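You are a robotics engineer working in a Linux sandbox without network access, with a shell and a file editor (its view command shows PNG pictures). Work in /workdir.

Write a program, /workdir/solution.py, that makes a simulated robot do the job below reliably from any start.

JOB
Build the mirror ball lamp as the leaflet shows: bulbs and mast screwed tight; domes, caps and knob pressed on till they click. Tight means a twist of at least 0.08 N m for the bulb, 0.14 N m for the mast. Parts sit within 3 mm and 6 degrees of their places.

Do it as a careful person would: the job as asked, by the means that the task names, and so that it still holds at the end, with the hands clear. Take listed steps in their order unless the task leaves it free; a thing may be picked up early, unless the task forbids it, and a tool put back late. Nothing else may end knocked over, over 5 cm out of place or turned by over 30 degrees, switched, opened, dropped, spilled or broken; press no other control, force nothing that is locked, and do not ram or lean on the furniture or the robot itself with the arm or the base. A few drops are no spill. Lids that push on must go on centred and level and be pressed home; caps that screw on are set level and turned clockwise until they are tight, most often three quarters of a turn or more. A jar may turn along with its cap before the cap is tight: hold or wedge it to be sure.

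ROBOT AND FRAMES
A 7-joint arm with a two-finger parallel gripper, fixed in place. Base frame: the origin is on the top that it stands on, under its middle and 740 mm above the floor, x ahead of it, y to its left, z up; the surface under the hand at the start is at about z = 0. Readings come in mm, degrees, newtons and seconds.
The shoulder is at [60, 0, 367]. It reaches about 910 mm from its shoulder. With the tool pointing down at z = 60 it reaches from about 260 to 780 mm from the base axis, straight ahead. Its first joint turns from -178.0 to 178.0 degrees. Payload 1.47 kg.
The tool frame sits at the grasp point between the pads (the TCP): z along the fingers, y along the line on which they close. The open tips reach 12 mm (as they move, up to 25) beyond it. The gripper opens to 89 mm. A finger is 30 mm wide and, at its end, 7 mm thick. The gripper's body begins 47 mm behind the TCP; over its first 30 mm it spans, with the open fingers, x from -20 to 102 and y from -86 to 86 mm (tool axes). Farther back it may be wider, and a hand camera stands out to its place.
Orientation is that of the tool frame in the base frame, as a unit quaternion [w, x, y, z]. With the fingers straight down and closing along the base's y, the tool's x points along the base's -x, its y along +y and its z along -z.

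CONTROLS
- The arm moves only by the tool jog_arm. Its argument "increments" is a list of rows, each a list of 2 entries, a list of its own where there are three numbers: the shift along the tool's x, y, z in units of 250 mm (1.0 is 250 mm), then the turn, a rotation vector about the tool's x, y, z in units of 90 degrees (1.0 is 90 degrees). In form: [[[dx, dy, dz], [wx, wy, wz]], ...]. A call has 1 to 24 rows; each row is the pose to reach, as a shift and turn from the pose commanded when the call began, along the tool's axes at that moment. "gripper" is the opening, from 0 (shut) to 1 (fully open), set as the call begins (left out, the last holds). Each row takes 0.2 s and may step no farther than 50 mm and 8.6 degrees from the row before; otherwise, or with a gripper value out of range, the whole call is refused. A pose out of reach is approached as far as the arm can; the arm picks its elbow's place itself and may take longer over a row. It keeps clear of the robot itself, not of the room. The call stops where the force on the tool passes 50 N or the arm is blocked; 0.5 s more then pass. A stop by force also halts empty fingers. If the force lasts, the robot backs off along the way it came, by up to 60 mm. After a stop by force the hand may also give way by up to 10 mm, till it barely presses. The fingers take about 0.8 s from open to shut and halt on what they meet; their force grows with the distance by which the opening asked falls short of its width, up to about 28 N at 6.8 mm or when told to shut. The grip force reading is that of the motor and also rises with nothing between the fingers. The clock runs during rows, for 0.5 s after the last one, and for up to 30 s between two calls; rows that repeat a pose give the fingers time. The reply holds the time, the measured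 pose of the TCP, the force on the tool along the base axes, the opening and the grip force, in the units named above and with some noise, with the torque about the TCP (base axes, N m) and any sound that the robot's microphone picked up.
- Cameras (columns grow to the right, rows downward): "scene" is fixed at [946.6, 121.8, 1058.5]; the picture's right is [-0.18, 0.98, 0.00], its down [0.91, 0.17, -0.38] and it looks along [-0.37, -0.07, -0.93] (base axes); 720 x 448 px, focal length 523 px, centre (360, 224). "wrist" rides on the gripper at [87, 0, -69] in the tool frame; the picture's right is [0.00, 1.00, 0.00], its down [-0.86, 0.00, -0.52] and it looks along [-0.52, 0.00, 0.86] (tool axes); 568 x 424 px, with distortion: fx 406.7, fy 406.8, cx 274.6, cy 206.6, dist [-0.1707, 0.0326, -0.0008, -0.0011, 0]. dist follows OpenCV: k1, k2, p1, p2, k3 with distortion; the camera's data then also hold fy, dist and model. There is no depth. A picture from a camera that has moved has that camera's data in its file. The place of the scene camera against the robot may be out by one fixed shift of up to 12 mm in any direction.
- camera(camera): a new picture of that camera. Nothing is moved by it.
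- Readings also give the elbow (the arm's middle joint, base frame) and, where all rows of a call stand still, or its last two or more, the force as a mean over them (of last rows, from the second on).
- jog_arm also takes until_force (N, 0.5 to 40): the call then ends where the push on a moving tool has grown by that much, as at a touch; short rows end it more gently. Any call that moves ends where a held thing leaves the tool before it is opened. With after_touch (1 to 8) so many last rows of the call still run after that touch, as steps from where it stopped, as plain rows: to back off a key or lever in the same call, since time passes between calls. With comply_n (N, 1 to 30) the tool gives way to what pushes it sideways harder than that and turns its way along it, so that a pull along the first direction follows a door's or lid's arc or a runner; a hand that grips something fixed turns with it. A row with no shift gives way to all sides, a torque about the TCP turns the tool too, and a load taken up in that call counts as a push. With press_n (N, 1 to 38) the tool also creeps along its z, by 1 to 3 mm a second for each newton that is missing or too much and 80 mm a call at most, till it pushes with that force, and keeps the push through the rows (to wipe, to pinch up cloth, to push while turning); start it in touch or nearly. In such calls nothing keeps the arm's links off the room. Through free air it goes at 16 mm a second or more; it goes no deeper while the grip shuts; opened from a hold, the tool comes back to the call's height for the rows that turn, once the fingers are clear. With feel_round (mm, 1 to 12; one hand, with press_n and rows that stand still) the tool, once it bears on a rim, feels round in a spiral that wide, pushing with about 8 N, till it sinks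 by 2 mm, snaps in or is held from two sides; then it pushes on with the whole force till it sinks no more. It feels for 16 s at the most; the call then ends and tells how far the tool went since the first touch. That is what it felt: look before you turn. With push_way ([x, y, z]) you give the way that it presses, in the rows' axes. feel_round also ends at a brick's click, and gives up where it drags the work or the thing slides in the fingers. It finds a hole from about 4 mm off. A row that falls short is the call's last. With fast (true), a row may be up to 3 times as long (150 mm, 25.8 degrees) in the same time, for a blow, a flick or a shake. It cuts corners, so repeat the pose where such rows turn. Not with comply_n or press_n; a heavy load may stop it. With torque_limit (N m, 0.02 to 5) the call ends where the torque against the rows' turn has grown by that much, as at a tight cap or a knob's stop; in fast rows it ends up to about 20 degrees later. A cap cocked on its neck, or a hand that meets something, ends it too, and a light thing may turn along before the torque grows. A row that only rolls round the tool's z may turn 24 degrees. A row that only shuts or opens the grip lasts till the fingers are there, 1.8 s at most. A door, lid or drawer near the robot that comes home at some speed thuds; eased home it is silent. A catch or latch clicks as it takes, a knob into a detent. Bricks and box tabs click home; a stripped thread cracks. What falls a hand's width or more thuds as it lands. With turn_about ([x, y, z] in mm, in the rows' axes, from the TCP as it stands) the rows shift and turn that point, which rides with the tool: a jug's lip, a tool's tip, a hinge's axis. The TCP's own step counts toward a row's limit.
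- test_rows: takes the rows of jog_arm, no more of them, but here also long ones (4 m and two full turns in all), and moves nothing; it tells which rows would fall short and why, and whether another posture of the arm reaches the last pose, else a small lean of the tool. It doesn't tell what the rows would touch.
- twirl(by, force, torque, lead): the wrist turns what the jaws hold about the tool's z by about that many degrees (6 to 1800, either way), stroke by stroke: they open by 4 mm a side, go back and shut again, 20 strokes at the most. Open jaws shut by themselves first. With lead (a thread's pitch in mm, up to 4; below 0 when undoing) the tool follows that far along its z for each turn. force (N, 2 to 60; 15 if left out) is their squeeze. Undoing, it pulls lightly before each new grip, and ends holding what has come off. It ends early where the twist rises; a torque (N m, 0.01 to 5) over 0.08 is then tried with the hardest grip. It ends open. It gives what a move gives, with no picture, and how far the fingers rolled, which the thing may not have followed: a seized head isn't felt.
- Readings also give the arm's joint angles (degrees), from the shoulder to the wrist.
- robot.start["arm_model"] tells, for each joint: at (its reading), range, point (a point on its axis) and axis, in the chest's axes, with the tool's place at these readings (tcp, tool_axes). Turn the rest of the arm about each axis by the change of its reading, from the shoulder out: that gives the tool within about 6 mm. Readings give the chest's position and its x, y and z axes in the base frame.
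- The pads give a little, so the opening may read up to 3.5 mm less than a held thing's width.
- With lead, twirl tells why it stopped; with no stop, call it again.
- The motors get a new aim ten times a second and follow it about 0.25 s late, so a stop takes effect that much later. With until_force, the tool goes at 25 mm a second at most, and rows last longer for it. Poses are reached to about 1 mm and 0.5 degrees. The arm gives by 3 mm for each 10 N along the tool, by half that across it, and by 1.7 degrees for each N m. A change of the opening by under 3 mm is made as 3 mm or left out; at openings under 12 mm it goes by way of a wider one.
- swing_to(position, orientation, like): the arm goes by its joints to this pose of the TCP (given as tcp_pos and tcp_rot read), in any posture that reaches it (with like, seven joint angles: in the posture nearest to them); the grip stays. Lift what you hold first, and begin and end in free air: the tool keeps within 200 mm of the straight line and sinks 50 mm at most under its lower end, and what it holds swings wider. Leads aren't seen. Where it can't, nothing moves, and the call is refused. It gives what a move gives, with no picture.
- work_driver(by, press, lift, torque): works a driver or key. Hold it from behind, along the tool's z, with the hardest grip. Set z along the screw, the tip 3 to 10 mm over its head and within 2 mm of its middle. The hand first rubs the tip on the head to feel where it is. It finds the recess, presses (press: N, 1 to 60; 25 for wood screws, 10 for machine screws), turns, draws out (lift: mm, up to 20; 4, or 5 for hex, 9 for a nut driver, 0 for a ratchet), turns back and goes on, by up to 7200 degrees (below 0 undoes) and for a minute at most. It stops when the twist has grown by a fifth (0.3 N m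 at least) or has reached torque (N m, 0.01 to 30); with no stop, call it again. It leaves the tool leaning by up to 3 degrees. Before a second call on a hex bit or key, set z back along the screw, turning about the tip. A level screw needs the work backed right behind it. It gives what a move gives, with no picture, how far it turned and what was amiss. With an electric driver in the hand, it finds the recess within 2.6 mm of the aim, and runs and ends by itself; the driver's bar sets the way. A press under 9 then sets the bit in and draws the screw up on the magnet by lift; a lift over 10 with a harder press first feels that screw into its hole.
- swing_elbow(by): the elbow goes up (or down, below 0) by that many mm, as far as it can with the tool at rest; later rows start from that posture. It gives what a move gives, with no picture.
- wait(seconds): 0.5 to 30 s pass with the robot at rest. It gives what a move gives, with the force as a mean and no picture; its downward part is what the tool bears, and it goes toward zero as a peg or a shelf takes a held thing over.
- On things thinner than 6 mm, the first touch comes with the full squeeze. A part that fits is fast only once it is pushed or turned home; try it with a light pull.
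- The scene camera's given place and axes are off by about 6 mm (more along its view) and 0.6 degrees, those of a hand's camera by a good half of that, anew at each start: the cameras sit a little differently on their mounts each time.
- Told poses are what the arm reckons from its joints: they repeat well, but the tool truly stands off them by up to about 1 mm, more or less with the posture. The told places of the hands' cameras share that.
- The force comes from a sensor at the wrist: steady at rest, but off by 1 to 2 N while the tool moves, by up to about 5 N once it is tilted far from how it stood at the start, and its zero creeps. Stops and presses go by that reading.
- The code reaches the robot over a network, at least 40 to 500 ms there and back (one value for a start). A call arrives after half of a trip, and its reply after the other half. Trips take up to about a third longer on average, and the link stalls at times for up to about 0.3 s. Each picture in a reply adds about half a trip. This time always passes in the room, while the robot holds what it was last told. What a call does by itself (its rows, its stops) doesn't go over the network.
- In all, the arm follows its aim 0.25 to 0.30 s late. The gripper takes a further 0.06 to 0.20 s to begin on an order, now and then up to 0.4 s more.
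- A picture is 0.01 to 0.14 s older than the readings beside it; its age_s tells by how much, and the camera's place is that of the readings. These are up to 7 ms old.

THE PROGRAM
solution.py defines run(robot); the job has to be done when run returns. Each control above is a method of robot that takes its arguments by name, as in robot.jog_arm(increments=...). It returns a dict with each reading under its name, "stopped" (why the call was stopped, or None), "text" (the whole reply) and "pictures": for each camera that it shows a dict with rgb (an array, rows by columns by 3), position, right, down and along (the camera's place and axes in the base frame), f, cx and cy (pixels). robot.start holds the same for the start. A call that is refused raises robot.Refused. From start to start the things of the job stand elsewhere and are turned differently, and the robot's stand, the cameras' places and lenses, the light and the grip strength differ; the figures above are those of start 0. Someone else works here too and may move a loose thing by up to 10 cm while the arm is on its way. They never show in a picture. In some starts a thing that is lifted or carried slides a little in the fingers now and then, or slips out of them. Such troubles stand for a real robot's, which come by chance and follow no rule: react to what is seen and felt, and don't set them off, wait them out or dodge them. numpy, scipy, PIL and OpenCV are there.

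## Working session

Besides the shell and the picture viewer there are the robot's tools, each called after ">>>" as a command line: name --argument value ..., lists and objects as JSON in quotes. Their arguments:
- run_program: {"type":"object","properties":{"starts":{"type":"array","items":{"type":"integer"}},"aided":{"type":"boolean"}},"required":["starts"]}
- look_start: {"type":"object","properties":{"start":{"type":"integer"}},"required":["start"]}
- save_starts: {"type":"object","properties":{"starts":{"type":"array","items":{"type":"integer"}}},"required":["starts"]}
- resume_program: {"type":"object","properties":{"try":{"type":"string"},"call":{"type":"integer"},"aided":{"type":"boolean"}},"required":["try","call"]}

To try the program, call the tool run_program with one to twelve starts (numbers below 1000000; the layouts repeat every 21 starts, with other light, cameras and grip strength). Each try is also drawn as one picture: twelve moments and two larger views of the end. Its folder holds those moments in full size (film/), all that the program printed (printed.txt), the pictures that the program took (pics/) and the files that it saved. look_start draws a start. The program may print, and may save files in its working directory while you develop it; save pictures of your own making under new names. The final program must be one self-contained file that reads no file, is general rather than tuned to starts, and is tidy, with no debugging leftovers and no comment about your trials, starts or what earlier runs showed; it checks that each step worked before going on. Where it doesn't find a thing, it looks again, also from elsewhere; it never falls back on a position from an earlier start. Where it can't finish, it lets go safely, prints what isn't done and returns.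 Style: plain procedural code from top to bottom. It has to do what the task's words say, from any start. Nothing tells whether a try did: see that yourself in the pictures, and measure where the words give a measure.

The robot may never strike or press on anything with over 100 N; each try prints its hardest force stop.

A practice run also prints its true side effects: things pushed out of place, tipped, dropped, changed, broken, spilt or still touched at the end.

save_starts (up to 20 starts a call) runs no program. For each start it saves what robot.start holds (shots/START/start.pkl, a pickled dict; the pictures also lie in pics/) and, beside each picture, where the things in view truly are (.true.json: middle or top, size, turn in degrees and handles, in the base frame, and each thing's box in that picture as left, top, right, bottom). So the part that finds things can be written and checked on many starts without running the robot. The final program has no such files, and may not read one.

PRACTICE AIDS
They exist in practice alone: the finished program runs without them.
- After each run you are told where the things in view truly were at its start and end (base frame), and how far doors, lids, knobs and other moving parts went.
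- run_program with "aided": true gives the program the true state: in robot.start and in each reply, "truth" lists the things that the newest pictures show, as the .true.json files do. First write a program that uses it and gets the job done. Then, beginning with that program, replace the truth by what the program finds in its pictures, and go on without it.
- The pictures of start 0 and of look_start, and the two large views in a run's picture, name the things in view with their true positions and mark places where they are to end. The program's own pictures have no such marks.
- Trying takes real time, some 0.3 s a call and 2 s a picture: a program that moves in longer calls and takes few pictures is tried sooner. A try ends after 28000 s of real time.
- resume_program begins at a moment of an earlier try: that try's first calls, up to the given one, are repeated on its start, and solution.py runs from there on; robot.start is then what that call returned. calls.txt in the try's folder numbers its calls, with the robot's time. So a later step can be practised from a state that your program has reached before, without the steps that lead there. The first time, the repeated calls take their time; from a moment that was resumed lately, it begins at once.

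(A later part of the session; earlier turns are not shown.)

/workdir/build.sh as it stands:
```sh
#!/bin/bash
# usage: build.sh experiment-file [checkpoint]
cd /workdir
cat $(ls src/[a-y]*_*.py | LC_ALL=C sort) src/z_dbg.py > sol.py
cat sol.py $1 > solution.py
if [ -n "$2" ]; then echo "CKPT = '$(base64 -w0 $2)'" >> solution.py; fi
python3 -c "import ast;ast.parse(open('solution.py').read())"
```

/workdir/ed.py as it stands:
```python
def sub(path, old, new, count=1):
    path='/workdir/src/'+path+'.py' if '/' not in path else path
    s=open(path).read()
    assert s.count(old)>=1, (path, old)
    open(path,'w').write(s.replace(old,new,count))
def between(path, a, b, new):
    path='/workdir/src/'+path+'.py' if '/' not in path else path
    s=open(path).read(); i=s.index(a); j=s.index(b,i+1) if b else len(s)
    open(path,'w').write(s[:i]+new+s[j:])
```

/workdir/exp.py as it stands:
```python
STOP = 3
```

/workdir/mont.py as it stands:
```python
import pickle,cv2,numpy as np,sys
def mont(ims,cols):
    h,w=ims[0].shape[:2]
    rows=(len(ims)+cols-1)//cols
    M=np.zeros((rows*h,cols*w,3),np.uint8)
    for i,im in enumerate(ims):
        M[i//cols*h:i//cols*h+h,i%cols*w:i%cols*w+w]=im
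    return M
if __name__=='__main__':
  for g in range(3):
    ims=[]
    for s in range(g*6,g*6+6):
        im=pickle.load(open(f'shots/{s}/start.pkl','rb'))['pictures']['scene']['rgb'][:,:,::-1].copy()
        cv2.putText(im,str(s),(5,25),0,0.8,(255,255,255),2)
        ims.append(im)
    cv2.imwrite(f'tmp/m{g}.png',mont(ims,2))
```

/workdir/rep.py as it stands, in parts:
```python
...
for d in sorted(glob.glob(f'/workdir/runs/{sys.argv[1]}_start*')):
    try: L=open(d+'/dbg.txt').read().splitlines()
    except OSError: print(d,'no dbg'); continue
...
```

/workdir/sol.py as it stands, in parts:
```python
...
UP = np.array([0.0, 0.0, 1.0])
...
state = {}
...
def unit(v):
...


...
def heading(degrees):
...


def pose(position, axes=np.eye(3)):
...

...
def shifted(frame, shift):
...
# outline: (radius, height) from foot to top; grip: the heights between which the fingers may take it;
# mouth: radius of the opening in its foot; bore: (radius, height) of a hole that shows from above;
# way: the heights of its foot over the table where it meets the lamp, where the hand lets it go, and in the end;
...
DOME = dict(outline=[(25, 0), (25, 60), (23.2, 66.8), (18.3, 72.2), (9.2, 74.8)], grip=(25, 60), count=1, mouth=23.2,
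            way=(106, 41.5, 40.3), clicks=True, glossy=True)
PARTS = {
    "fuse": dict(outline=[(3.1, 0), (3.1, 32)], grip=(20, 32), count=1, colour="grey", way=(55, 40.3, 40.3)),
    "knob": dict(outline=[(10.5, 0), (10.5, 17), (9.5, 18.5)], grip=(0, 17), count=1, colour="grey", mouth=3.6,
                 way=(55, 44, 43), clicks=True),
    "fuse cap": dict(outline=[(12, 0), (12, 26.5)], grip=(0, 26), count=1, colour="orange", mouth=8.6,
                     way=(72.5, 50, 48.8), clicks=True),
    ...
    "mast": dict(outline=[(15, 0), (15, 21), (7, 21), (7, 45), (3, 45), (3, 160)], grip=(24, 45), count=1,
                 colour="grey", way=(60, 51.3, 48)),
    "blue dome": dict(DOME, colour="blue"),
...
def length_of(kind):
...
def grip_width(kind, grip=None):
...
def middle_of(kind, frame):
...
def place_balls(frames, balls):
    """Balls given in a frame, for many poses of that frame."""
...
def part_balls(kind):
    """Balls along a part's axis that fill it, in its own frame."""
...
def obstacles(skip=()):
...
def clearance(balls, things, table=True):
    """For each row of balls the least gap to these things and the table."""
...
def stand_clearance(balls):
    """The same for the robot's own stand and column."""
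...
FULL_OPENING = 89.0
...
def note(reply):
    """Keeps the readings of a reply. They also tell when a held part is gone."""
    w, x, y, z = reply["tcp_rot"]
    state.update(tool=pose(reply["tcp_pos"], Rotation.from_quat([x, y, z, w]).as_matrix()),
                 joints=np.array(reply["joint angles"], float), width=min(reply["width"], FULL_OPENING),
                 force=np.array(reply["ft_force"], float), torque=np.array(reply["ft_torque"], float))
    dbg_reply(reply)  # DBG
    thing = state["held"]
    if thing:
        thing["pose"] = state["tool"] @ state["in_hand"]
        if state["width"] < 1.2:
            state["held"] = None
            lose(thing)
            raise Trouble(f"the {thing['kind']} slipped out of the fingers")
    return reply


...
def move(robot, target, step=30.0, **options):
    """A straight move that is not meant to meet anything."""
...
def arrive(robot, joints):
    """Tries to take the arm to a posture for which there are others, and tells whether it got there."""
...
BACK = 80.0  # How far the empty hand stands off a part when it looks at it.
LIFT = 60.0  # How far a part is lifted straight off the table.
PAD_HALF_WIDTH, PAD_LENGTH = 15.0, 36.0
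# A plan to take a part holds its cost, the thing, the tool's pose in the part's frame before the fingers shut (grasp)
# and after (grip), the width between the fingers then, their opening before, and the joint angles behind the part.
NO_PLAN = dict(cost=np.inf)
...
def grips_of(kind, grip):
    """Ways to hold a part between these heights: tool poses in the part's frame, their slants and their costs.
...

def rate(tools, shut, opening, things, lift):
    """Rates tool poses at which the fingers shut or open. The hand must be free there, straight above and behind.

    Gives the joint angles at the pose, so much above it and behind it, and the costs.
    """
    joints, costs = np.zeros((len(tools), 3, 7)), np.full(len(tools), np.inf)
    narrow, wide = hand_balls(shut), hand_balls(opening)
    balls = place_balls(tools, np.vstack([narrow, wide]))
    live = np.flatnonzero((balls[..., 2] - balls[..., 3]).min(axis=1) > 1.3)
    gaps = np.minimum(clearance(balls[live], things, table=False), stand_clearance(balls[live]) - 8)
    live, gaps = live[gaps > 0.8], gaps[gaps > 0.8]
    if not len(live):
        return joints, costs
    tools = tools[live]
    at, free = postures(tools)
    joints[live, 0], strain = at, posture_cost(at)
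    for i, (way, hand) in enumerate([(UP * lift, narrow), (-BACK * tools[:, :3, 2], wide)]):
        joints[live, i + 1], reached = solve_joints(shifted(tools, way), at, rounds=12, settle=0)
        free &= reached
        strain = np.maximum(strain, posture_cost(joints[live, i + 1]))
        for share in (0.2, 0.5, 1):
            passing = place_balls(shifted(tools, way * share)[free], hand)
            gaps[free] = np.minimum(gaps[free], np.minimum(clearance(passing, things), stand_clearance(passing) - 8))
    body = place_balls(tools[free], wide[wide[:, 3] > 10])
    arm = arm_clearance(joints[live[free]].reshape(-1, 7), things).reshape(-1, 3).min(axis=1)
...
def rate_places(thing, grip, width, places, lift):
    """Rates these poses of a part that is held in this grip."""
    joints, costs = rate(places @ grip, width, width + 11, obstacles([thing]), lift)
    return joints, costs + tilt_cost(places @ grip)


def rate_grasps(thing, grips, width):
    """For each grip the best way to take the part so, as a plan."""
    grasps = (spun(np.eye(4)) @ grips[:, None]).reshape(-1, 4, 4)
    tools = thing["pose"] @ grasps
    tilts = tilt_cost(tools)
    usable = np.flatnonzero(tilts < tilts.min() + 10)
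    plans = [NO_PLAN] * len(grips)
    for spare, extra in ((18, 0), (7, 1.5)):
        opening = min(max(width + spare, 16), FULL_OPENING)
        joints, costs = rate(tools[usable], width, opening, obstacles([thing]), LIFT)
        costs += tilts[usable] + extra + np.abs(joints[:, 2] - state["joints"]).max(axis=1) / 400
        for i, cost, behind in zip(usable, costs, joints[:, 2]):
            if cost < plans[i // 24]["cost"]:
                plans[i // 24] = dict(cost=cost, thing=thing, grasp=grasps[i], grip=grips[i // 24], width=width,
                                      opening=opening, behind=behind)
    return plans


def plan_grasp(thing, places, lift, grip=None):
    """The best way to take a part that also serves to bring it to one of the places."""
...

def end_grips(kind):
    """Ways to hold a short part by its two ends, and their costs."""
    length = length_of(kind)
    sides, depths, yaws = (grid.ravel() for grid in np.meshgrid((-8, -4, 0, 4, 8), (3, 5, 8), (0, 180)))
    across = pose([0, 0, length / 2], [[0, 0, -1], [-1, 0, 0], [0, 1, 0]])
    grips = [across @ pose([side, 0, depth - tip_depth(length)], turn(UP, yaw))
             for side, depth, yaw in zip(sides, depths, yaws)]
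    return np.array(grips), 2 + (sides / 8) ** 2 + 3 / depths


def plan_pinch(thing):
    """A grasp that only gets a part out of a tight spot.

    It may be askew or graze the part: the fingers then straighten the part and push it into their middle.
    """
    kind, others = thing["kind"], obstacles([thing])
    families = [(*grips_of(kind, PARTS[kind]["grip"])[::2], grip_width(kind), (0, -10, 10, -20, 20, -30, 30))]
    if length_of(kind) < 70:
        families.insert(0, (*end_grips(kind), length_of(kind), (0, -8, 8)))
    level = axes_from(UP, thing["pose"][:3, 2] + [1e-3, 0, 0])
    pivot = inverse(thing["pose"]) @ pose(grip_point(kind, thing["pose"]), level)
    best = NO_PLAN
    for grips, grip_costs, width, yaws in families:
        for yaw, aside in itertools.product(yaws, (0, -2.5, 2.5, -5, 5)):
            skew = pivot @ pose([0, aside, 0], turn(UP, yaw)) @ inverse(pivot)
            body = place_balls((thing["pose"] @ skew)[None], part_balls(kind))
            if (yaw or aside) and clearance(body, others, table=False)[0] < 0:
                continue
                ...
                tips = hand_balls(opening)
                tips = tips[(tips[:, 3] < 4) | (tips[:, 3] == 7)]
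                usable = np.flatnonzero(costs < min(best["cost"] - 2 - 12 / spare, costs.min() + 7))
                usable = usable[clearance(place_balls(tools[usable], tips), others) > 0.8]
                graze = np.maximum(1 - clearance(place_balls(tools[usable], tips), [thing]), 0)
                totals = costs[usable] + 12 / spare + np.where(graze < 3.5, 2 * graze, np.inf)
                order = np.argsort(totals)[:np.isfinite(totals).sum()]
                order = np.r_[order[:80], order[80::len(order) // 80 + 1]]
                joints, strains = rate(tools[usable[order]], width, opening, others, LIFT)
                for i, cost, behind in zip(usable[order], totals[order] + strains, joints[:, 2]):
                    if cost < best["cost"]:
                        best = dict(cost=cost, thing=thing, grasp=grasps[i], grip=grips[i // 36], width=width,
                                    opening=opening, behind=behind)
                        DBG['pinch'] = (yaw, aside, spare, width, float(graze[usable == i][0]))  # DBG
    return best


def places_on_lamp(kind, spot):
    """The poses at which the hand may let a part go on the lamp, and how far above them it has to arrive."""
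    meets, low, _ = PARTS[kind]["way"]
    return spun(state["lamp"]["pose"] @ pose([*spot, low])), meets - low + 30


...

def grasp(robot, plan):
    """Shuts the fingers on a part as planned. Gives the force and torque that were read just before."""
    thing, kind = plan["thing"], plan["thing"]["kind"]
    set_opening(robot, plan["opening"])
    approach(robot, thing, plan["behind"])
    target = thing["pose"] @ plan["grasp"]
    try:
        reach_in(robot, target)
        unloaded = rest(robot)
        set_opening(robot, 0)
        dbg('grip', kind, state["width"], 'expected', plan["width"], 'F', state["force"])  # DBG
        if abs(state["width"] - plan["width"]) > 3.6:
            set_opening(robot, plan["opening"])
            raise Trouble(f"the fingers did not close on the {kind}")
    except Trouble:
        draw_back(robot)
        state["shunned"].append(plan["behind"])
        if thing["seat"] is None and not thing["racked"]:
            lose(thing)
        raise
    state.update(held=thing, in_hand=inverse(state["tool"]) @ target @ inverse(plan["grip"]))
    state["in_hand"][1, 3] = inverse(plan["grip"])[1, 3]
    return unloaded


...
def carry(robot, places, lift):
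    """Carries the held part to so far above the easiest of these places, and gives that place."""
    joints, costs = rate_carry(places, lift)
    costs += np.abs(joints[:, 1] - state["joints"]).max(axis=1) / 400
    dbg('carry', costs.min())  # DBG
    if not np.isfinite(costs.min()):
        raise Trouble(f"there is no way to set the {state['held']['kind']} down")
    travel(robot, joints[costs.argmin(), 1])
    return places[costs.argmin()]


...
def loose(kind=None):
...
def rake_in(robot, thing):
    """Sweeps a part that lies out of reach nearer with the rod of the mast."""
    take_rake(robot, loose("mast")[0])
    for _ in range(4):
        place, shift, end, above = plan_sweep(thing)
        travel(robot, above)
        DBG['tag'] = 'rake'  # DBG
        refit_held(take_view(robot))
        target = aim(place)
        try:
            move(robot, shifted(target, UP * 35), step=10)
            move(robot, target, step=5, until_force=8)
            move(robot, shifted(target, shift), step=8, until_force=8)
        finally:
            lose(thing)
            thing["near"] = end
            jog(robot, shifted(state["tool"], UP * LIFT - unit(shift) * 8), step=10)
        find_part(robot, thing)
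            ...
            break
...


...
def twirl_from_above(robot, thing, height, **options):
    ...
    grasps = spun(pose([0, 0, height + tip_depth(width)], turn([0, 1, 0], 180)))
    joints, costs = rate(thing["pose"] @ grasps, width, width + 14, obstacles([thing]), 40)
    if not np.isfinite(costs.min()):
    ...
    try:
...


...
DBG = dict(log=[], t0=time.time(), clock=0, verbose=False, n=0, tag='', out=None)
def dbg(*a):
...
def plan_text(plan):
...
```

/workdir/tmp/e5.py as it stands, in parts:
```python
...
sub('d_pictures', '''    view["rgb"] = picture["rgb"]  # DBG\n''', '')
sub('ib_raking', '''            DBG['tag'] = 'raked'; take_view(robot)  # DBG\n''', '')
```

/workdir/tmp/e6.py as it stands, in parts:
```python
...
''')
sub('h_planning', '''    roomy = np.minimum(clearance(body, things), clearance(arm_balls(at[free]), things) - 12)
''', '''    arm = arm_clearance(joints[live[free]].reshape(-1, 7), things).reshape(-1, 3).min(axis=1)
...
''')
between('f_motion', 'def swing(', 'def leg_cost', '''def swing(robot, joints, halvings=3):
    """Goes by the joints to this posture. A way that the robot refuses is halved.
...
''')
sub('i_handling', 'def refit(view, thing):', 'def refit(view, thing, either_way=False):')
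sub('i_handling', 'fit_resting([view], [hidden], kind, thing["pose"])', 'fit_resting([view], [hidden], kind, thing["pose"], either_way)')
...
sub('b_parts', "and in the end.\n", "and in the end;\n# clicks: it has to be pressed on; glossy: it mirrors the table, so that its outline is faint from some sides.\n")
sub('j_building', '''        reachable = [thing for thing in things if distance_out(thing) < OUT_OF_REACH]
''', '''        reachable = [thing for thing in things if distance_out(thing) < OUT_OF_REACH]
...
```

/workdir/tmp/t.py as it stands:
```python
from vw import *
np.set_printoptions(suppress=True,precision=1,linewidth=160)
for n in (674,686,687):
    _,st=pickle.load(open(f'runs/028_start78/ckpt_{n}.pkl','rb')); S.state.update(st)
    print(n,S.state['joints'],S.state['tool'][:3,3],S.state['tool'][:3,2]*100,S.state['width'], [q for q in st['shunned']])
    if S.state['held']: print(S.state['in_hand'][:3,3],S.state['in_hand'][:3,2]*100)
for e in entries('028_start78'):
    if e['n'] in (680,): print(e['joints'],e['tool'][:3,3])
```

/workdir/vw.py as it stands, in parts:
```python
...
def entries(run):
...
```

View /workdir/tmp/o.png

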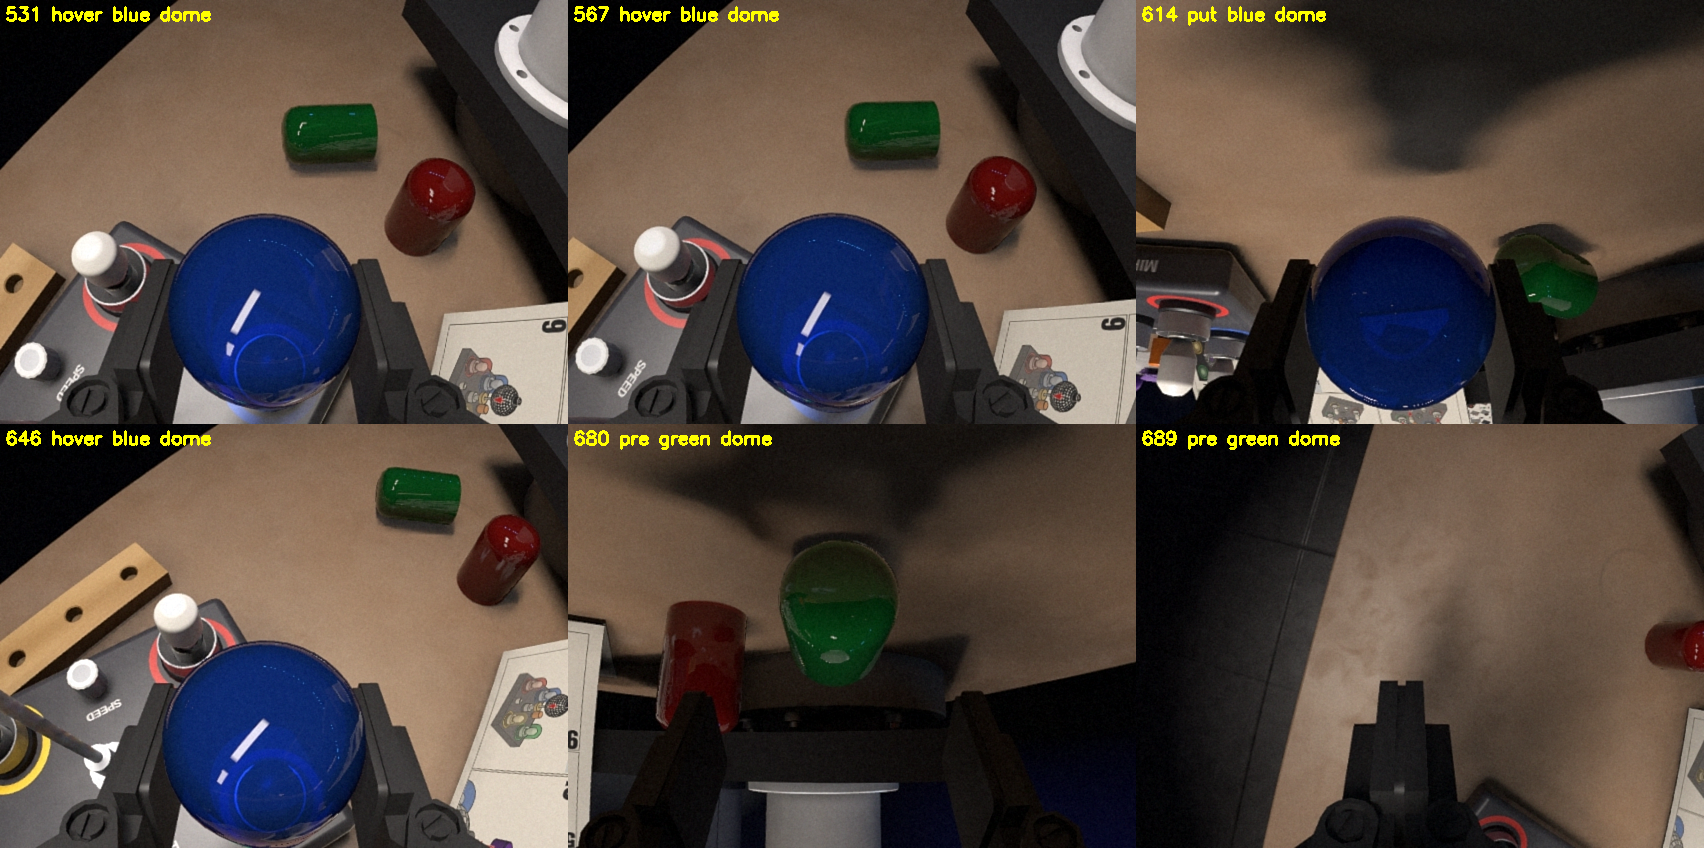

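```bash
cd /workdir && cat > felt.py <<'EOF'
"""felt.py RUN...: per placement: slant, held fit, downs and feels"""
import sys,glob,re
for r in sys.argv[2:]:
  for d in sorted(glob.glob(f'/workdir/runs/{r}_start*')):
    L=open(d+'/dbg.txt').read().splitlines(); cur=None; out=[]
    for l in L:
        m=re.search(r'===== (.*) c[\d.]+/(sl[-\d]+)',l)
        if m: cur=[d[-7:],m[1],m[2]]; out.append(cur)
        elif cur and (m:=re.search(r' held .* foot (\S+) turn (\S+) (\S+)',l)):
            s=eval(m[3]); cur.append(f"H{m[1]}t{m[2]}#{s.index(max(s))}")
        elif cur and (m:=re.search(r' (down|felt) (\S+)',l)): cur.append(m[1][0]+m[2])
    for c in out:
        if re.search(sys.argv[1],' '.join(c)): print(' '.join(c)[:260])
EOF
python3 felt.py 'f\[' 026 027 028 | cut -c1-230
```

```text
start63 knob sl20 H[0.05,-0.42,0.04]t0.05#0 d[-0.7,-68.4,53.4] d[-0.6,-68.3,53.4] f[-1.1,-68.0,44.2] d[-1.0,-68.0,44.2]
start63 fuse cap sl40 H[0.71,-0.02,0.05]t0.11#0 d[1.0,67.2,56.2] d[1.0,67.4,56.2] f[-0.6,68.9,49.1] d[-0.6,68.9,49.1]
start63 reflector sl-0 H[-0.1,-1.1,-0.6]t0.72#0 d[-69.9,-55.3,64.7] d[-70.3,-55.4,64.4] f[-70.9,-55.0,47.8] d[-70.9,-55.0,47.8]
start63 bulb sl60 H[-6.6,7.0,-0.7]t10.3#5 H[-0.04,0.13,-0.01]t0.3#0 d[70.6,54.7,66.4] d[70.7,54.6,66.5] f[70.3,59.5,57.3] d[70.6,57.9,56.7]
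start65 top cap sl-10 H[-0.44,-0.12,0.1]t0.03#0 d[-0.1,-0.2,207.0] d[0.1,-0.3,206.8] f[0.8,-1.0,196.3] d[0.6,-1.0,196.3]
start71 top cap sl-10 H[0.1,-0.19,0.29]t0.02#0 d[-0.1,-0.6,206.9] d[-0.1,-0.3,207.0] f[-0.0,-0.5,197.7] d[-0.1,-0.6,197.7]
start72 blue dome sl-40 H[0.2,-0.1,-1.6]t0.24#0 d[-69.6,53.4,44.5] d[-69.8,53.5,44.3] f[-69.3,52.2,40.2] d[-69.3,52.3,40.2]
start73 fuse cap sl40 H[-0.08,0.32,-0.02]t0.19#0 d[0.0,68.5,55.3] d[0.0,68.5,55.3] f[-0.8,69.4,48.7] d[-0.9,69.3,48.7]
start73 bulb sl60 H[-1.2,-1.4,0.2]t3.3#3 d[69.1,54.1,65.1] d[69.3,54.1,58.8] d[69.4,54.0,58.8] f[69.8,56.4,59.0] d[69.9,56.2,59.0]
start74 blue dome sl-50 H[-0.3,0.3,-1.4]t0.31#0 d[-70.0,55.6,45.7] d[-70.2,55.7,45.9] f[-69.0,56.8,41.9] d[-69.0,57.0,41.9]
start75 fuse sl-0 H[-0.86,0.2,0.83]t0.12#0 d[1.2,68.2,55.9] d[0.9,68.2,55.2] f[0.1,68.9,40.6] d[0.4,68.9,40.6]
start75 knob sl-0 H[-0.31,0.21,0.34]t0.05#0 d[0.2,-67.9,54.1] d[0.0,-67.7,53.6] f[0.0,-67.1,42.6] d[-0.0,-67.2,42.6]
start84 bulb sl70 H[0.29,-0.51,0.24]t0.08#0 d[-68.8,54.4,58.2] d[-68.9,54.4,58.3] f[-67.9,54.0,58.2] d[-67.9,53.9,58.2]
start84 bulb sl70 H[-0.31,0.35,0.22]t0.04#0 d[70.4,53.9,59.6] d[70.3,54.2,59.6] f[68.9,47.9,59.7] d[68.8,48.1,59.7]
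start93 reflector sl-0 H[-0.6,0.6,-0.37]t0.64#0 d[70.8,54.5,65.4] d[70.9,54.4,65.3] f[70.4,55.9,48.6] d[70.8,55.8,48.6]
start78 reflector sl-0 H[-0.15,-0.42,0.52]t0.66#0 d[70.4,54.5,66.6] d[70.5,54.5,66.6] f[70.4,57.1,49.3] d[70.6,57.0,49.3]
start78 reflector sl-0 H[0.47,0.16,0.32]t1.0#0 d[69.7,-54.5,51.8] d[69.8,-54.7,50.6] d[70.0,-54.6,50.3] f[67.7,-55.9,49.5] d[67.8,-55.9,49.5]
start78 reflector sl-0 H[0.12,-0.28,0.31]t0.36#0 d[-70.3,-54.6,65.5] d[-70.4,-54.5,65.1] f[-70.2,-54.4,48.8] d[-70.2,-54.5,48.8]
start78 bulb sl-30 H[12.1,11.4,5.4]t25.3#7 H[0.1,-0.1,-0.26]t0.15#0 d[-69.4,55.2,65.3] d[-69.9,55.3,65.3] f[-68.6,56.3,55.8] d[-68.6,56.3,55.8]
start78 bulb sl70 H[0.27,-0.15,-0.18]t0.16#0 d[69.4,-55.3,58.0] d[69.4,-55.3,58.0] f[67.8,-57.6,58.1] d[68.0,-57.4,58.1] H[0.09,0.35,-0.12]t0.28#0
start78 bulb sl70 H[3.5,-3.5,0.5]t7.6#3 d[-69.9,-55.1,65.6] d[-70.0,-55.3,65.6] f[-70.5,-57.7,56.2] d[-70.7,-57.5,56.2]
start78 blue dome sl60 H[0.8,-2.2,0.3]t1.5#1 d[-69.1,55.0,47.8] d[-69.3,55.0,47.8] f[-68.8,54.8,47.8] d[-68.8,54.7,47.7] H[-0.1,0.18,-0.01]t0.16#0 d[-69.5,54.7,47.7] d[-69.5,54.7,47.7] f[-69.0,55.0,47.6] d[-69.0,55.0,47.6] H[0.16,
start80 knob sl-0 H[-0.61,-0.62,0.61]t0.05#0 d[-0.3,-68.3,54.3] d[-0.1,-68.2,54.6] f[-0.9,-68.8,44.5] d[-0.9,-68.9,44.5]
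start80 fuse cap sl-10 H[0.09,-0.84,0.38]t0.31#0 d[1.2,67.7,56.7] d[1.0,67.7,56.6] f[-1.2,67.5,49.2] d[-1.2,67.5,49.2]
start80 bulb sl70 H[-0.59,0.94,-0.32]t0.15#0 d[68.7,-54.7,61.0] d[68.7,-54.7,60.9] f[69.1,-53.3,54.4] d[69.1,-53.5,54.4]
start81 reflector sl-0 H[0.56,-0.58,-0.64]t0.49#0 d[70.5,-55.2,64.7] d[70.2,-55.2,64.7] f[69.0,-55.9,57.5] d[69.2,-55.9,57.1]
start81 bulb sl40 H[-1.2,3.2,0.5]t10.5#4 d[-70.4,54.3,63.1] d[-70.4,54.4,63.2] f[-72.9,50.8,53.5] d[-72.9,50.7,53.5] H[-0.6,0.25,0.74]t0.03#0
start81 bulb sl60 H[-14.5,14.6,1.0]t23.9#7 H[-0.01,0.15,-0.0]t0.05#0 d[71.5,53.8,58.5] d[71.0,53.5,58.4] f[65.4,53.2,57.2] d[64.6,53.1,57.3]
start81 mast sl-30 H[-0.1,-0.26,0.85]t0.44#0 d[0.5,0.2,61.5] d[0.5,0.2,61.5] f[2.1,-0.2,52.6] d[2.2,-0.2,52.6]
start82 knob sl-0 H[-0.53,-0.66,0.86]t0.02#0 d[-0.3,-67.6,54.4] d[-0.4,-67.7,54.4] f[-1.2,-67.5,44.7] d[-1.1,-67.5,44.7]
start82 reflector sl-20 H[-0.6,-0.1,1.2]t0.53#0 d[-70.0,-55.7,65.4] d[-70.3,-55.5,65.7] f[-70.7,-53.9,48.8] d[-70.1,-54.4,48.4]
start82 bulb sl-40 H[0.03,-0.15,0.74]t0.17#0 d[70.1,-54.9,64.2] d[70.1,-55.0,64.2] f[66.9,-58.0,64.1] d[66.3,-57.9,64.4] H[-0.06,-0.29,0.95]t0.11#0 d[70.5,-55.7,64.6] d[70.7,-55.7,64.7] f[64.0,-50.9,62.9] d[66.4,-49.1,56.3]
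start83 bulb sl70 H[0.05,-0.97,0.42]t2.5#2 d[-70.0,-55.2,58.4] d[-69.9,-55.1,58.4] f[-69.6,-55.2,58.4] d[-69.6,-55.3,58.5]
start88 reflector sl-10 H[0.3,-1.2,-0.7]t0.58#0 d[69.5,55.3,65.5] d[69.5,55.1,65.5] f[69.1,56.2,48.3] d[68.8,55.9,48.3]
start88 reflector sl-0 H[1.0,-0.5,-0.5]t0.61#0 d[-70.6,-55.9,65.1] d[-70.2,-55.7,65.1] f[-71.2,-55.0,48.3] d[-71.5,-55.2,48.3]
start88 bulb sl80 H[0.52,0.5,0.25]t0.13#0 d[-71.5,55.8,57.5] d[-71.6,55.8,57.4] f[-69.9,55.6,57.6] d[-69.9,55.4,57.6]
start88 red dome sl60 H[-0.63,-0.25,-0.01]t0.41#0 d[-70.2,-54.7,43.8] d[-70.1,-54.6,43.8] f[-70.5,-54.3,44.0] d[-70.5,-54.3,44.0]
start88 collar sl-0 H[-0.5,-1.0,-0.5]t0.93#0 d[-0.5,0.7,207.0] d[-0.6,0.4,207.3] f[-0.1,1.7,135.4] d[0.1,1.9,146.2]
```

```bash
cd /workdir && python3 felt.py 'dome' 026 027 028 | grep -v 'f\[' | awk '{print $2,$4,$5,$6}' | sort -k2,2 | paste - - | cut -c1-200; PYTHONPATH=.:$PYTHONPATH python3 tmp/t.py
```

```text
green sl-0 H[-0.14,-0.14,0.12]t0.23#0 d[70.1,55.9,42.5]	blue sl-10 H[0.68,-0.81,-0.3]t0.67#0 d[-71.5,56.1,42.3]
blue sl-10 H[0.8,0.27,-0.77]t0.22#0 d[-69.6,54.3,41.2]	blue sl-20 H[-0.26,0.34,-0.72]t0.03#0 d[-70.0,55.0,40.5]
green sl-20 H[0.0,-0.44,0.26]t0.18#0 d[69.8,54.4,42.3]	red sl-20 H[0.22,-0.47,-0.33]t0.3#0 d[-69.7,-56.0,41.9]
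red sl-20 H[0.48,-0.61,-0.9]t0.52#0 d[-69.6,-54.8,41.1]	blue sl-30  
blue sl-30 H[-0.25,0.2,-0.73]t0.2#0 d[-70.4,54.7,42.3]	blue sl-30 H[-1.2,0.5,-2.3]t0.14#0 d[-70.8,55.6,46.0]
green sl-30  	green sl-30  
green sl-30  	green sl-30 H[-0.3,0.05,-0.53]t0.1#0 d[70.1,54.6,40.3]
green sl-30 H[-0.46,0.33,-0.35]t0.14#0 d[69.8,55.5,41.3]	green sl-30 H[-0.47,-0.05,0.45]t0.52#0 d[69.7,55.6,42.1]
green sl-30 H[1.2,0.3,-0.7]t0.29#0 d[68.8,54.3,41.6]	red sl-30 H[0.21,0.15,0.29]t0.32#0 d[-70.2,-53.9,42.0]
red sl-30 H[0.5,0.3,-1.0]t0.76#0 d[-70.1,-55.4,41.6]	red sl-30 H[0.9,0.9,-1.9]t0.67#0 d[-68.9,-54.7,42.1]
blue sl-40 H[0.84,0.01,-0.02]t0.3#0 d[-70.3,53.7,41.9]	green sl-40 H[0.4,0.1,-1.7]t0.27#0 d[70.0,54.5,41.4]
yellow sl-40 H[-0.0,-0.01,-0.65]t0.23#0 d[71.0,-54.3,40.6]	yellow sl-40 H[0.1,0.7,-1.9]t0.22#0 d[70.0,-54.2,41.4]
red sl-50 H[-0.3,-0.5,-1.4]t0.23#0 d[-70.0,-55.0,41.4]	blue sl-60 H[-0.34,-0.31,-0.32]t0.49#0 d[-69.9,53.7,41.4]
red sl-60 H[0.3,0.19,-0.54]t0.22#0 d[-69.4,-54.3,40.2]	green sl50  
green sl50  	green sl50 H[0.23,0.06,-0.02]t0.08#0 d[69.8,54.7,41.9]
green sl50 H[0.32,0.51,-0.02]t0.08#0 d[69.9,55.3,41.9]	red sl50 H[-0.39,-0.0,-0.01]t0.13#0 d[-69.7,-54.3,39.4]
yellow sl50 H[0.59,-0.74,0.03]t0.17#0 d[69.0,-55.3,42.6]	blue sl60  
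blue sl60  	blue sl60  
blue sl60  	blue sl60  
blue sl60  	blue sl60  
blue sl60  	blue sl60  
blue sl60  	blue sl60  
blue sl60 H[0.05,0.25,-0.02]t0.31#0 d[-69.3,54.4,41.1]	blue sl60 H[0.3,3.7,-2.8]t1.9#2 d[-70.2,55.5,40.5]
blue sl60 H[0.33,-0.59,0.05]t1.3#0 H[-0.18,0.15,0.75]t0.79#0	blue sl60 H[0.49,0.65,-0.19]t0.03#0 d[-69.3,55.0,41.6]
blue sl60 H[0.79,0.52,-0.06]t0.61#0 d[-69.6,55.2,41.0]	blue sl60 H[0.88,0.09,-0.05]t0.22#0 d[-70.4,55.2,41.2]
green sl60  	green sl60  
green sl60  	green sl60  
green sl60  	green sl60  
green sl60  	green sl60  
green sl60  	green sl60 H[-0.37,-0.15,0.02]t0.55#0 d[69.2,54.8,41.4]
green sl60 H[0.12,0.26,-0.16]t0.89#0 d[71.1,55.5,41.4]	green sl60 H[0.33,0.17,-0.02]t0.13#0 d[70.7,54.4,42.0]
green sl60 H[0.46,-0.35,-0.11]t0.11#0 d[69.5,55.0,42.9]	green sl60 H[0.57,-0.1,-0.04]t0.38#0 d[69.9,55.1,42.2]
red sl60 H[0.2,-1.4,0.2]t0.84#0 d[-70.9,-53.4,41.6]	yellow sl60  
yellow sl60 H[-0.03,0.7,0.14]t0.08#0 d[71.1,-55.4,42.5]	yellow sl60 H[-0.34,-0.22,0.07]t0.56#0 d[70.6,-54.4,41.8]
yellow sl60 H[-0.7,1.9,0.1]t1.9#0 d[70.6,-52.9,43.0]	yellow sl60 H[-0.74,0.52,0.05]t0.73#0 d[69.9,-54.0,42.1]
yellow sl60 H[0.23,0.05,0.06]t0.42#0 d[70.9,-54.6,42.9]	yellow sl60 H[0.37,-0.62,-0.15]t0.41#0 d[70.0,-54.5,40.9]
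blue sl70 H[-0.08,0.04,-0.03]t0.33#0 	blue sl70 H[-0.13,0.94,-0.27]t0.42#0 d[-69.8,55.3,41.5]
blue sl70 H[0.64,-0.06,0.06]t0.41#0 d[-69.7,54.9,41.0]	red sl70 H[-0.74,-0.18,0.34]t0.73#0 d[-69.7,-54.0,41.7]
red sl70 H[-1.1,0.5,-0.7]t0.11#0 	red sl70 H[0.24,-0.55,-0.15]t0.41#0 d[-70.1,-53.8,41.5]
red sl70 H[0.25,0.23,0.05]t0.5#0 d[-70.1,-55.5,42.3]	yellow sl70 H[-0.38,0.41,0.05]t0.59#0 d[69.6,-55.0,41.2]
yellow sl70 H[-0.56,0.48,-0.01]t0.36#0 d[70.6,-55.5,41.3]	yellow sl70 H[0.47,-0.55,-0.1]t0.57#0 d[69.8,-53.5,43.0]
yellow sl70 H[1.2,0.3,-0.1]t0.74#0 d[71.0,-56.3,43.7]	yellow sl70 H[2.4,0.3,0.7]t0.61#1 
red sl80 H[-0.25,-0.29,0.07]t0.46#0 d[-69.0,-55.3,42.6]	yellow sl80  
yellow sl80  	yellow sl80 H[-0.31,-0.74,-0.35]t0.2#0 d[71.0,-54.8,43.0]
yellow sl80 H[0.31,0.15,-0.04]t0.22#0 	blue sl90 H[0.0,-1.0,-0.8]t0.13#0 d[-70.8,54.7,41.3]
yellow sl90  	yellow sl90 H[0.5,-1.6,0.4]t0.28#0 
674 [ 61.9  60.8 -11.7  70.9 -19.7 103.6 152. ] [415.1 293.2 126. ] [ -8.8 -88.1 -46.6] 61.2 []
686 [  7.3   8.6  -3.7 131.6  -7.6  57.7  40.2] [432.4  -0.4 178.6] [-29.4 -14.  -94.5] 12.4 [array([ 55. ,  49.5, -12.6,  76.1, -29.4,  87.6, 134.8])]
[-32.2   0.   39.1] [ 76.5   0.2 -64.5]
687 [ 18.   35.1 -15.6 116.  -24.   71.1 153.5] [426.5 -93.3 111.6] [-53.9 -54.1 -64.5] 0.0 [array([ 55. ,  49.5, -12.6,  76.1, -29.4,  87.6, 134.8]), array([ 16.9,  35. , -14.4, 115.8, -24.6,  71.4, 153.8])]
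[-11.5  20.4  -0.2 138.   -1.4  61.6  -0.8] [303.4 -54.9  95.7]
```

```bash
cd /workdir && grep -A32 "before 13" runs/028_start82/dbg.txt | cut -c1-170; python3 vw.py 028_start82 529 532 539 540 541 548 550 552 554
```

```text
522|1184 checkpoint before 13 green dome
525|1189 refit green dome [-0.01,0.12,0.06] turn 4.3 score 0.57 of 0.63 err -
525|1189 ===== green dome c6.0/sl50/tilt40/o18 208.0
529|1197 refit green dome [2.7,2.0,-0.0] turn 4.4 score 0.04 of 0.63 err -
529|1197 TROUBLE the green dome is not where it was
529|1197 checkpoint trouble
534|1203 assign green dome [0.69]
536|1206 refit green dome [0.31,0.17,0.04] turn 5.4 score 0.73 of 0.69 err -
536|1206 ===== green dome NONE 169.4
536|1206 rearrange c10.5/sl-30/tilt60/o14 (-30,0,14,np.float64(50.0),0.1376423689265125)
540|1234 refit green dome [0.84,-0.12,-0.0] turn 1.6 score 0.9 of 0.69 err -
545|1242 grip green dome 52.8 expected 50.0 F [1.7,2.9,-0.1]
546|1244    . z 91.8 F [1.6,2.8,-0.7] T [-0.26,0.2,0.25] w 0.0 {'stopped': 'row 5: the held thing left the tool'}
546|1244 TROUBLE the green dome slipped out of the fingers
546|1244 checkpoint trouble
550|1248 assign green dome [0.54]
552|1250 refit green dome [1.5,0.2,0.0] turn 1.2 score 0.55 of 0.54 err -
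552|1250 ===== green dome NONE 148.1
552|1250 rearrange NONE (-30,0,14,np.float64(50.0),0.1376423689265125)
552|1250 rearrange NONE (-30,0,14,np.float64(50.0),0.1376423689265125)
552|1250 TROUBLE there is no way to take the green dome
552|1250 checkpoint trouble
556|1270 assign green dome [0.45]
558|1273 refit green dome [0.77,0.12,-0.02] turn 0.5 score 0.55 of 0.45 err -
558|1273 ===== green dome NONE 148.1
558|1273 rearrange NONE (-30,0,14,np.float64(50.0),0.1376423689265125)
558|1273 rearrange NONE (-30,0,14,np.float64(50.0),0.1376423689265125)
558|1273 TROUBLE there is no way to take the green dome
558|1273 checkpoint trouble
562|1290 assign green dome [0.47]
564|1293 refit green dome [0.88,-0.07,-0.01] turn 0.74 score 0.55 of 0.47 err -
564|1293 ===== green dome NONE 148.1
564|1293 rearrange NONE (-30,0,14,np.float64(50.0),0.1376423689265125)
7
```

View /workdir/tmp/o.png

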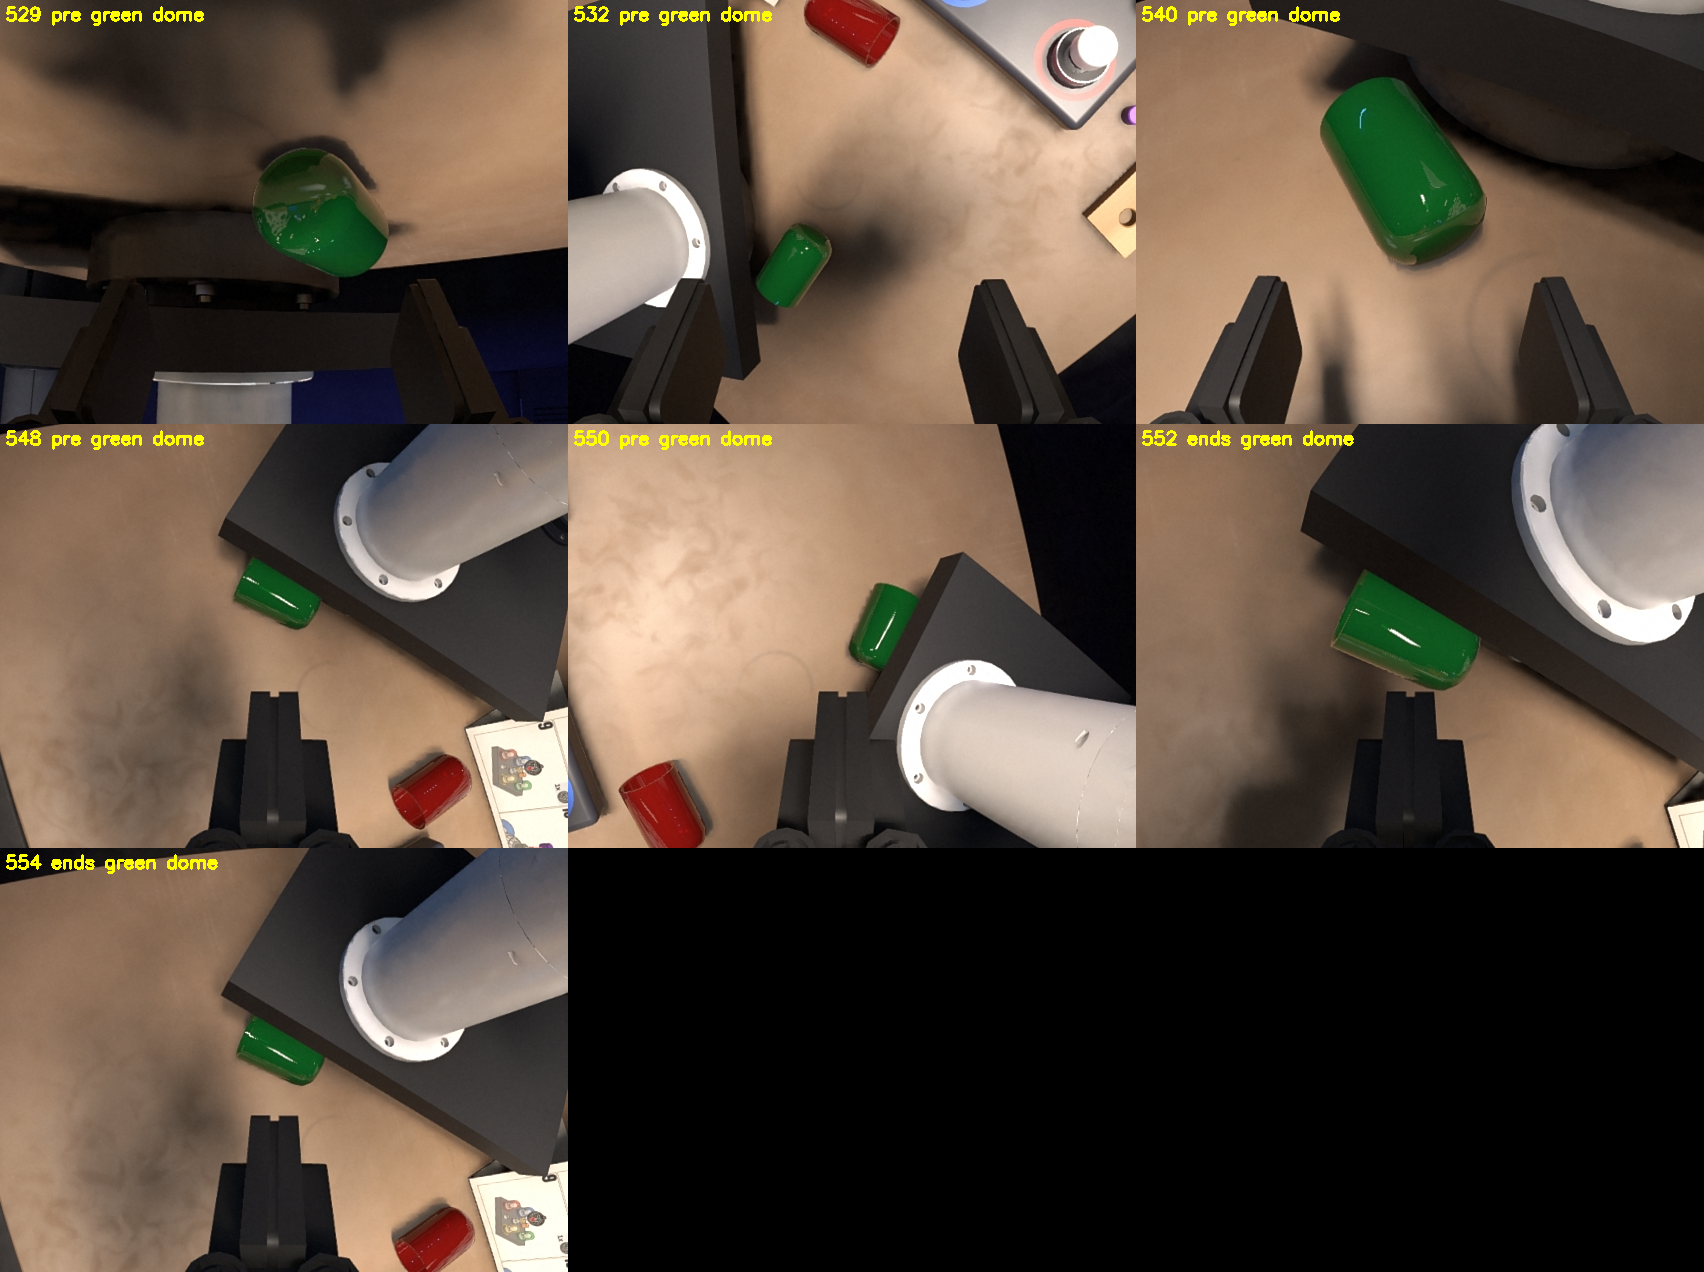

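```bash
cd /workdir && cat > tmp/e.py <<'EOF'
from ed import *
sub('f_motion','''        if state["width"] < 1.2:''','''        if state["width"] < 1.2 or "left the tool" in str(reply["stopped"]):''')
sub('h_planning','''LIFT = 60.0  # How far a part is lifted straight off the table.''','''LIFT = UP * 60  # How a part is lifted off the table.''')
sub('h_planning','''def rate(tools, shut, opening, things, lift):
    """Rates tool poses at which the fingers shut or open. The hand must be free there, straight above and behind.

    Gives the joint angles at the pose, so much above it and behind it, and the costs.
    """''','''def rate(tools, shut, opening, things, lift):
    """Rates tool poses at which the fingers shut or open. The hand must be free there, along the lift and behind.

    Gives the joint angles at the pose, at the end of the lift and behind it, and the costs.
    """''')
sub('h_planning','''[(UP * lift, narrow),''','''[(lift, narrow),''')
sub('h_planning','''def rate_grasps(''','''def way_out(thing):
    """How a part is taken off its place: straight up, or along the table if the robot's stand overhangs it."""
    body = place_balls(thing["pose"][None], part_balls(thing["kind"]))
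    if stand_clearance(body + np.outer([0.3, 0.6, 1], [*LIFT, 0])[:, None]).min() > 10:
        return LIFT
    ways = np.array([[*heading(yaw) * 70 + UP * 4, 0] for yaw in range(0, 360, 15)])[:, None]
    room = np.min([clearance(body + ways * share, obstacles([thing]), table=False) for share in (0.5, 1)], axis=0)
    return ways[np.minimum(stand_clearance(body + ways + [0, 0, 40, 0]), 3 * room).argmax(), 0, :3]


def rate_grasps(''')
sub('h_planning','''rate(tools[usable], width, opening, obstacles([thing]), LIFT)''','''rate(tools[usable], width, opening, obstacles([thing]), way_out(thing))''')
sub('h_planning','''    kind, others = thing["kind"], obstacles([thing])
    families = [(*grips_of(kind, PARTS[kind]["grip"])[::2], grip_width(kind), (0, -10, 10, -20, 20, -30, 30))]
    if length_of(kind) < 70:
        families.insert(0, (*end_grips(kind), length_of(kind), (0, -8, 8)))
''','''    kind, others, lift = thing["kind"], obstacles([thing]), way_out(thing)
    families = [(*grips_of(kind, grip)[::2], grip_width(kind, grip), (0, -10, 10, -20, 20, -30, 30))
                for grip in [PARTS[kind]["grip"], *PARTS[kind].get("pinches", [])]]
    if length_of(kind) < FULL_OPENING - 10:
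        families.append((*end_grips(kind), length_of(kind), (0, -8, 8)))
''')
sub('h_planning','''width, opening, others, LIFT)''','''width, opening, others, lift)''')
sub('h_planning','''pose([*spot, low])), meets - low + 30''','''pose([*spot, low])), UP * (meets - low + 30)''')
sub('h_planning','''"""The poses at which the hand may let a part go on the lamp, and how far above them it has to arrive."""''','''"""The poses at which the hand may let a part go on the lamp, and the lift above them at which it has to arrive."""''')
sub('h_planning','''def end_grips(kind):
    """Ways to hold a short part by its two ends, and their costs."""
    length = length_of(kind)
    sides, depths, yaws = (grid.ravel() for grid in np.meshgrid((-8, -4, 0, 4, 8), (3, 5, 8), (0, 180)))''','''def end_grips(kind):
    """Ways to hold a short part by its two ends, and their costs. A wide mouth gives the fingers a poor hold."""
    length, mouth = length_of(kind), PARTS[kind].get("mouth", 0)
    sides, depths, yaws = (grid.ravel() for grid in np.meshgrid((-8, -4, 0, 4, 8), (3, 5, 8, 14), (0, 180)))''')
sub('h_planning','''return np.array(grips), 2 + (sides / 8) ** 2 + 3 / depths''','''return np.array(grips), 2 + (sides / 8) ** 2 + (3 + mouth) / depths + depths / 60 + 4 * (mouth > PAD_HALF_WIDTH)''')
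sub('i_handling','''    grasp(robot, plan)
    plan["thing"]["racked"] = False
    move(robot, shifted(state["tool"], UP * LIFT), step=15)''','''    grasp(robot, plan)
    plan["thing"]["racked"] = False
    move(robot, shifted(state["tool"], plan["lift"]), step=15)''')
sub('i_handling','''"""Carries the held part to so far above the easiest of these places, and gives that place."""''','''"""Carries the held part to this lift above the easiest of these places, and gives that place."""''')
sub('h_planning','''    plans = [NO_PLAN] * len(grips)
''','''    plans, lift = [NO_PLAN] * len(grips), way_out(thing)
''')
sub('h_planning','''obstacles([thing]), way_out(thing))
        costs +=''','''obstacles([thing]), lift)
        costs +=''')
sub('h_planning','''opening=opening, behind=behind)''','''opening=opening, behind=behind, lift=lift)''',2)
sub('h_planning','''the width between the fingers then, their opening before, and the joint angles behind the part.''','''the width between the fingers then, their opening before, the joint angles behind the part,
# and the shift that lifts it.''')
sub('ib_raking','''UP * LIFT - unit(shift) * 8''','''LIFT - unit(shift) * 8''')
sub('j_building','''obstacles([thing]), 40)''','''obstacles([thing]), UP * 40)''')
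sub('b_parts','''            way=(106, 41.5, 40.3), clicks=True, glossy=True)''','''            pinches=[(0, 24)], way=(106, 41.5, 40.3), clicks=True, glossy=True)''')
sub('b_parts','''                 colour="grey", way=(60, 51.3, 48)),''','''                 pinches=[(0, 21)], colour="grey", way=(60, 51.3, 48)),''')
sub('b_parts','''# mouth: radius of the opening in its foot;''','''# pinches: other such heights, which only serve to get it out of a tight spot;
# mouth: radius of the opening in its foot;''')
EOF
PYTHONPATH=.:$PYTHONPATH python3 tmp/e.py; ./build.sh empty.py; grep -n "LIFT" src/*.py | cut -c1-150
cat > tmp/t.py <<'EOF'
from vw import *
import time
np.set_printoptions(suppress=True,precision=1,linewidth=160)
E=entries('028_start82')
for n in (540,554):
    e=[e for e in E if e['n']==n][0]; S.state.update(e['state']); S.state['shunned']=[]
    t=S.loose('green dome')[0]
    if t['pose'] is None: S.state.update([e for e in E if e['n']==552][0]['state']); S.state['shunned']=[]; t=S.loose('green dome')[0]
    print(S.middle_of(t['kind'],t['pose']),t['pose'][:3,2]*100,S.way_out(t))
    t0=time.time(); p=S.plan_grasp(t,*S.places_on_lamp('green dome',(70,55))); print(S.plan_text(p),time.time()-t0)
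    t0=time.time(); p=S.plan_pinch(t); print(S.plan_text(p),S.DBG.get('pinch'),time.time()-t0, p.get('grip'))
EOF
PYTHONPATH=.:$PYTHONPATH python3 tmp/t.py
```

```text
src/h_planning.py:4:LIFT = UP * 60  # How a part is lifted off the table.
src/h_planning.py:90:    if stand_clearance(body + np.outer([0.3, 0.6, 1], [*LIFT, 0])[:, None]).min() > 10:
src/h_planning.py:91:        return LIFT
src/h_planning.py:223:    costs = rate(np.array(hands), 50, 70, obstacles([thing]), LIFT)[1]
src/i_handling.py:192:    place = carry(robot, places, LIFT)
src/i_handling.py:216:    if not np.isfinite(rate_carry(places, LIFT)[1].min()):
src/ib_raking.py:34:    plan = cheapest(plan_grasp(thing, righted_places(thing), LIFT) for thing in things if "mouth" in PARTS[thing["kind"]])
src/ib_raking.py:84:    joints, costs = rate(tools, state["width"], state["width"], obstacles(), LIFT)
src/ib_raking.py:119:            jog(robot, shifted(state["tool"], LIFT - unit(shift) * 8), step=10)
src/j_building.py:131:    plan = plan_grasp(thing, spun(thing["pose"]), LIFT)
src/j_building.py:170:    plan = plan_grasp(mast, spun(mast["pose"]), LIFT, MAST_NUT)
[164.3 -41.2  25. ] [57.3 82.   0. ] [70.  0.  4.]
c12.0/sl-30/tilt60/o7 3.905461549758911
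c6.9/sl-40/tilt50/o9 (-10, 0, 9, np.float64(50.0), 0.0) 8.65413498878479 [[-0.8  0.   0.6 -7.5]
 [ 0.   1.   0.   0. ]
 [-0.6  0.  -0.8 51.5]
 [ 0.   0.   0.   1. ]]
[135.9 -55.5  25. ] [-8.1 99.7 -0. ] [70.  0.  4.]
NONE 1.9229326248168945
c12.1/sl160/tilt70/o14 (20, 5, 14, np.float64(50.0), 0.03601406460223222) 25.339874982833862 [[ 0.9  0.  -0.3  4. ]
 [ 0.   1.   0.   0. ]
 [ 0.3  0.   0.9  1. ]
 [ 0.   0.   0.   1. ]]
```

```bash
cd /workdir && grep -n " 12[45][0-9]\.[0-9] s" runs/028_start82/calls.txt; echo "STOP = 14" > exp.py; ./build.sh exp.py runs/028_start82/ckpt_552.pkl; grep -c refused runs/028_start82/dbg.txt
```

```text
543:543 1240.5 s wait
544:544 1242.2 s jog_arm
545:545 1244.0 s jog_arm
546:546 1245.7 s swing_to
547:547 1245.8 s camera
548:548 1247.7 s swing_to
549:549 1247.8 s camera
550:550 1250.2 s swing_to
551:551 1250.3 s camera
1
```

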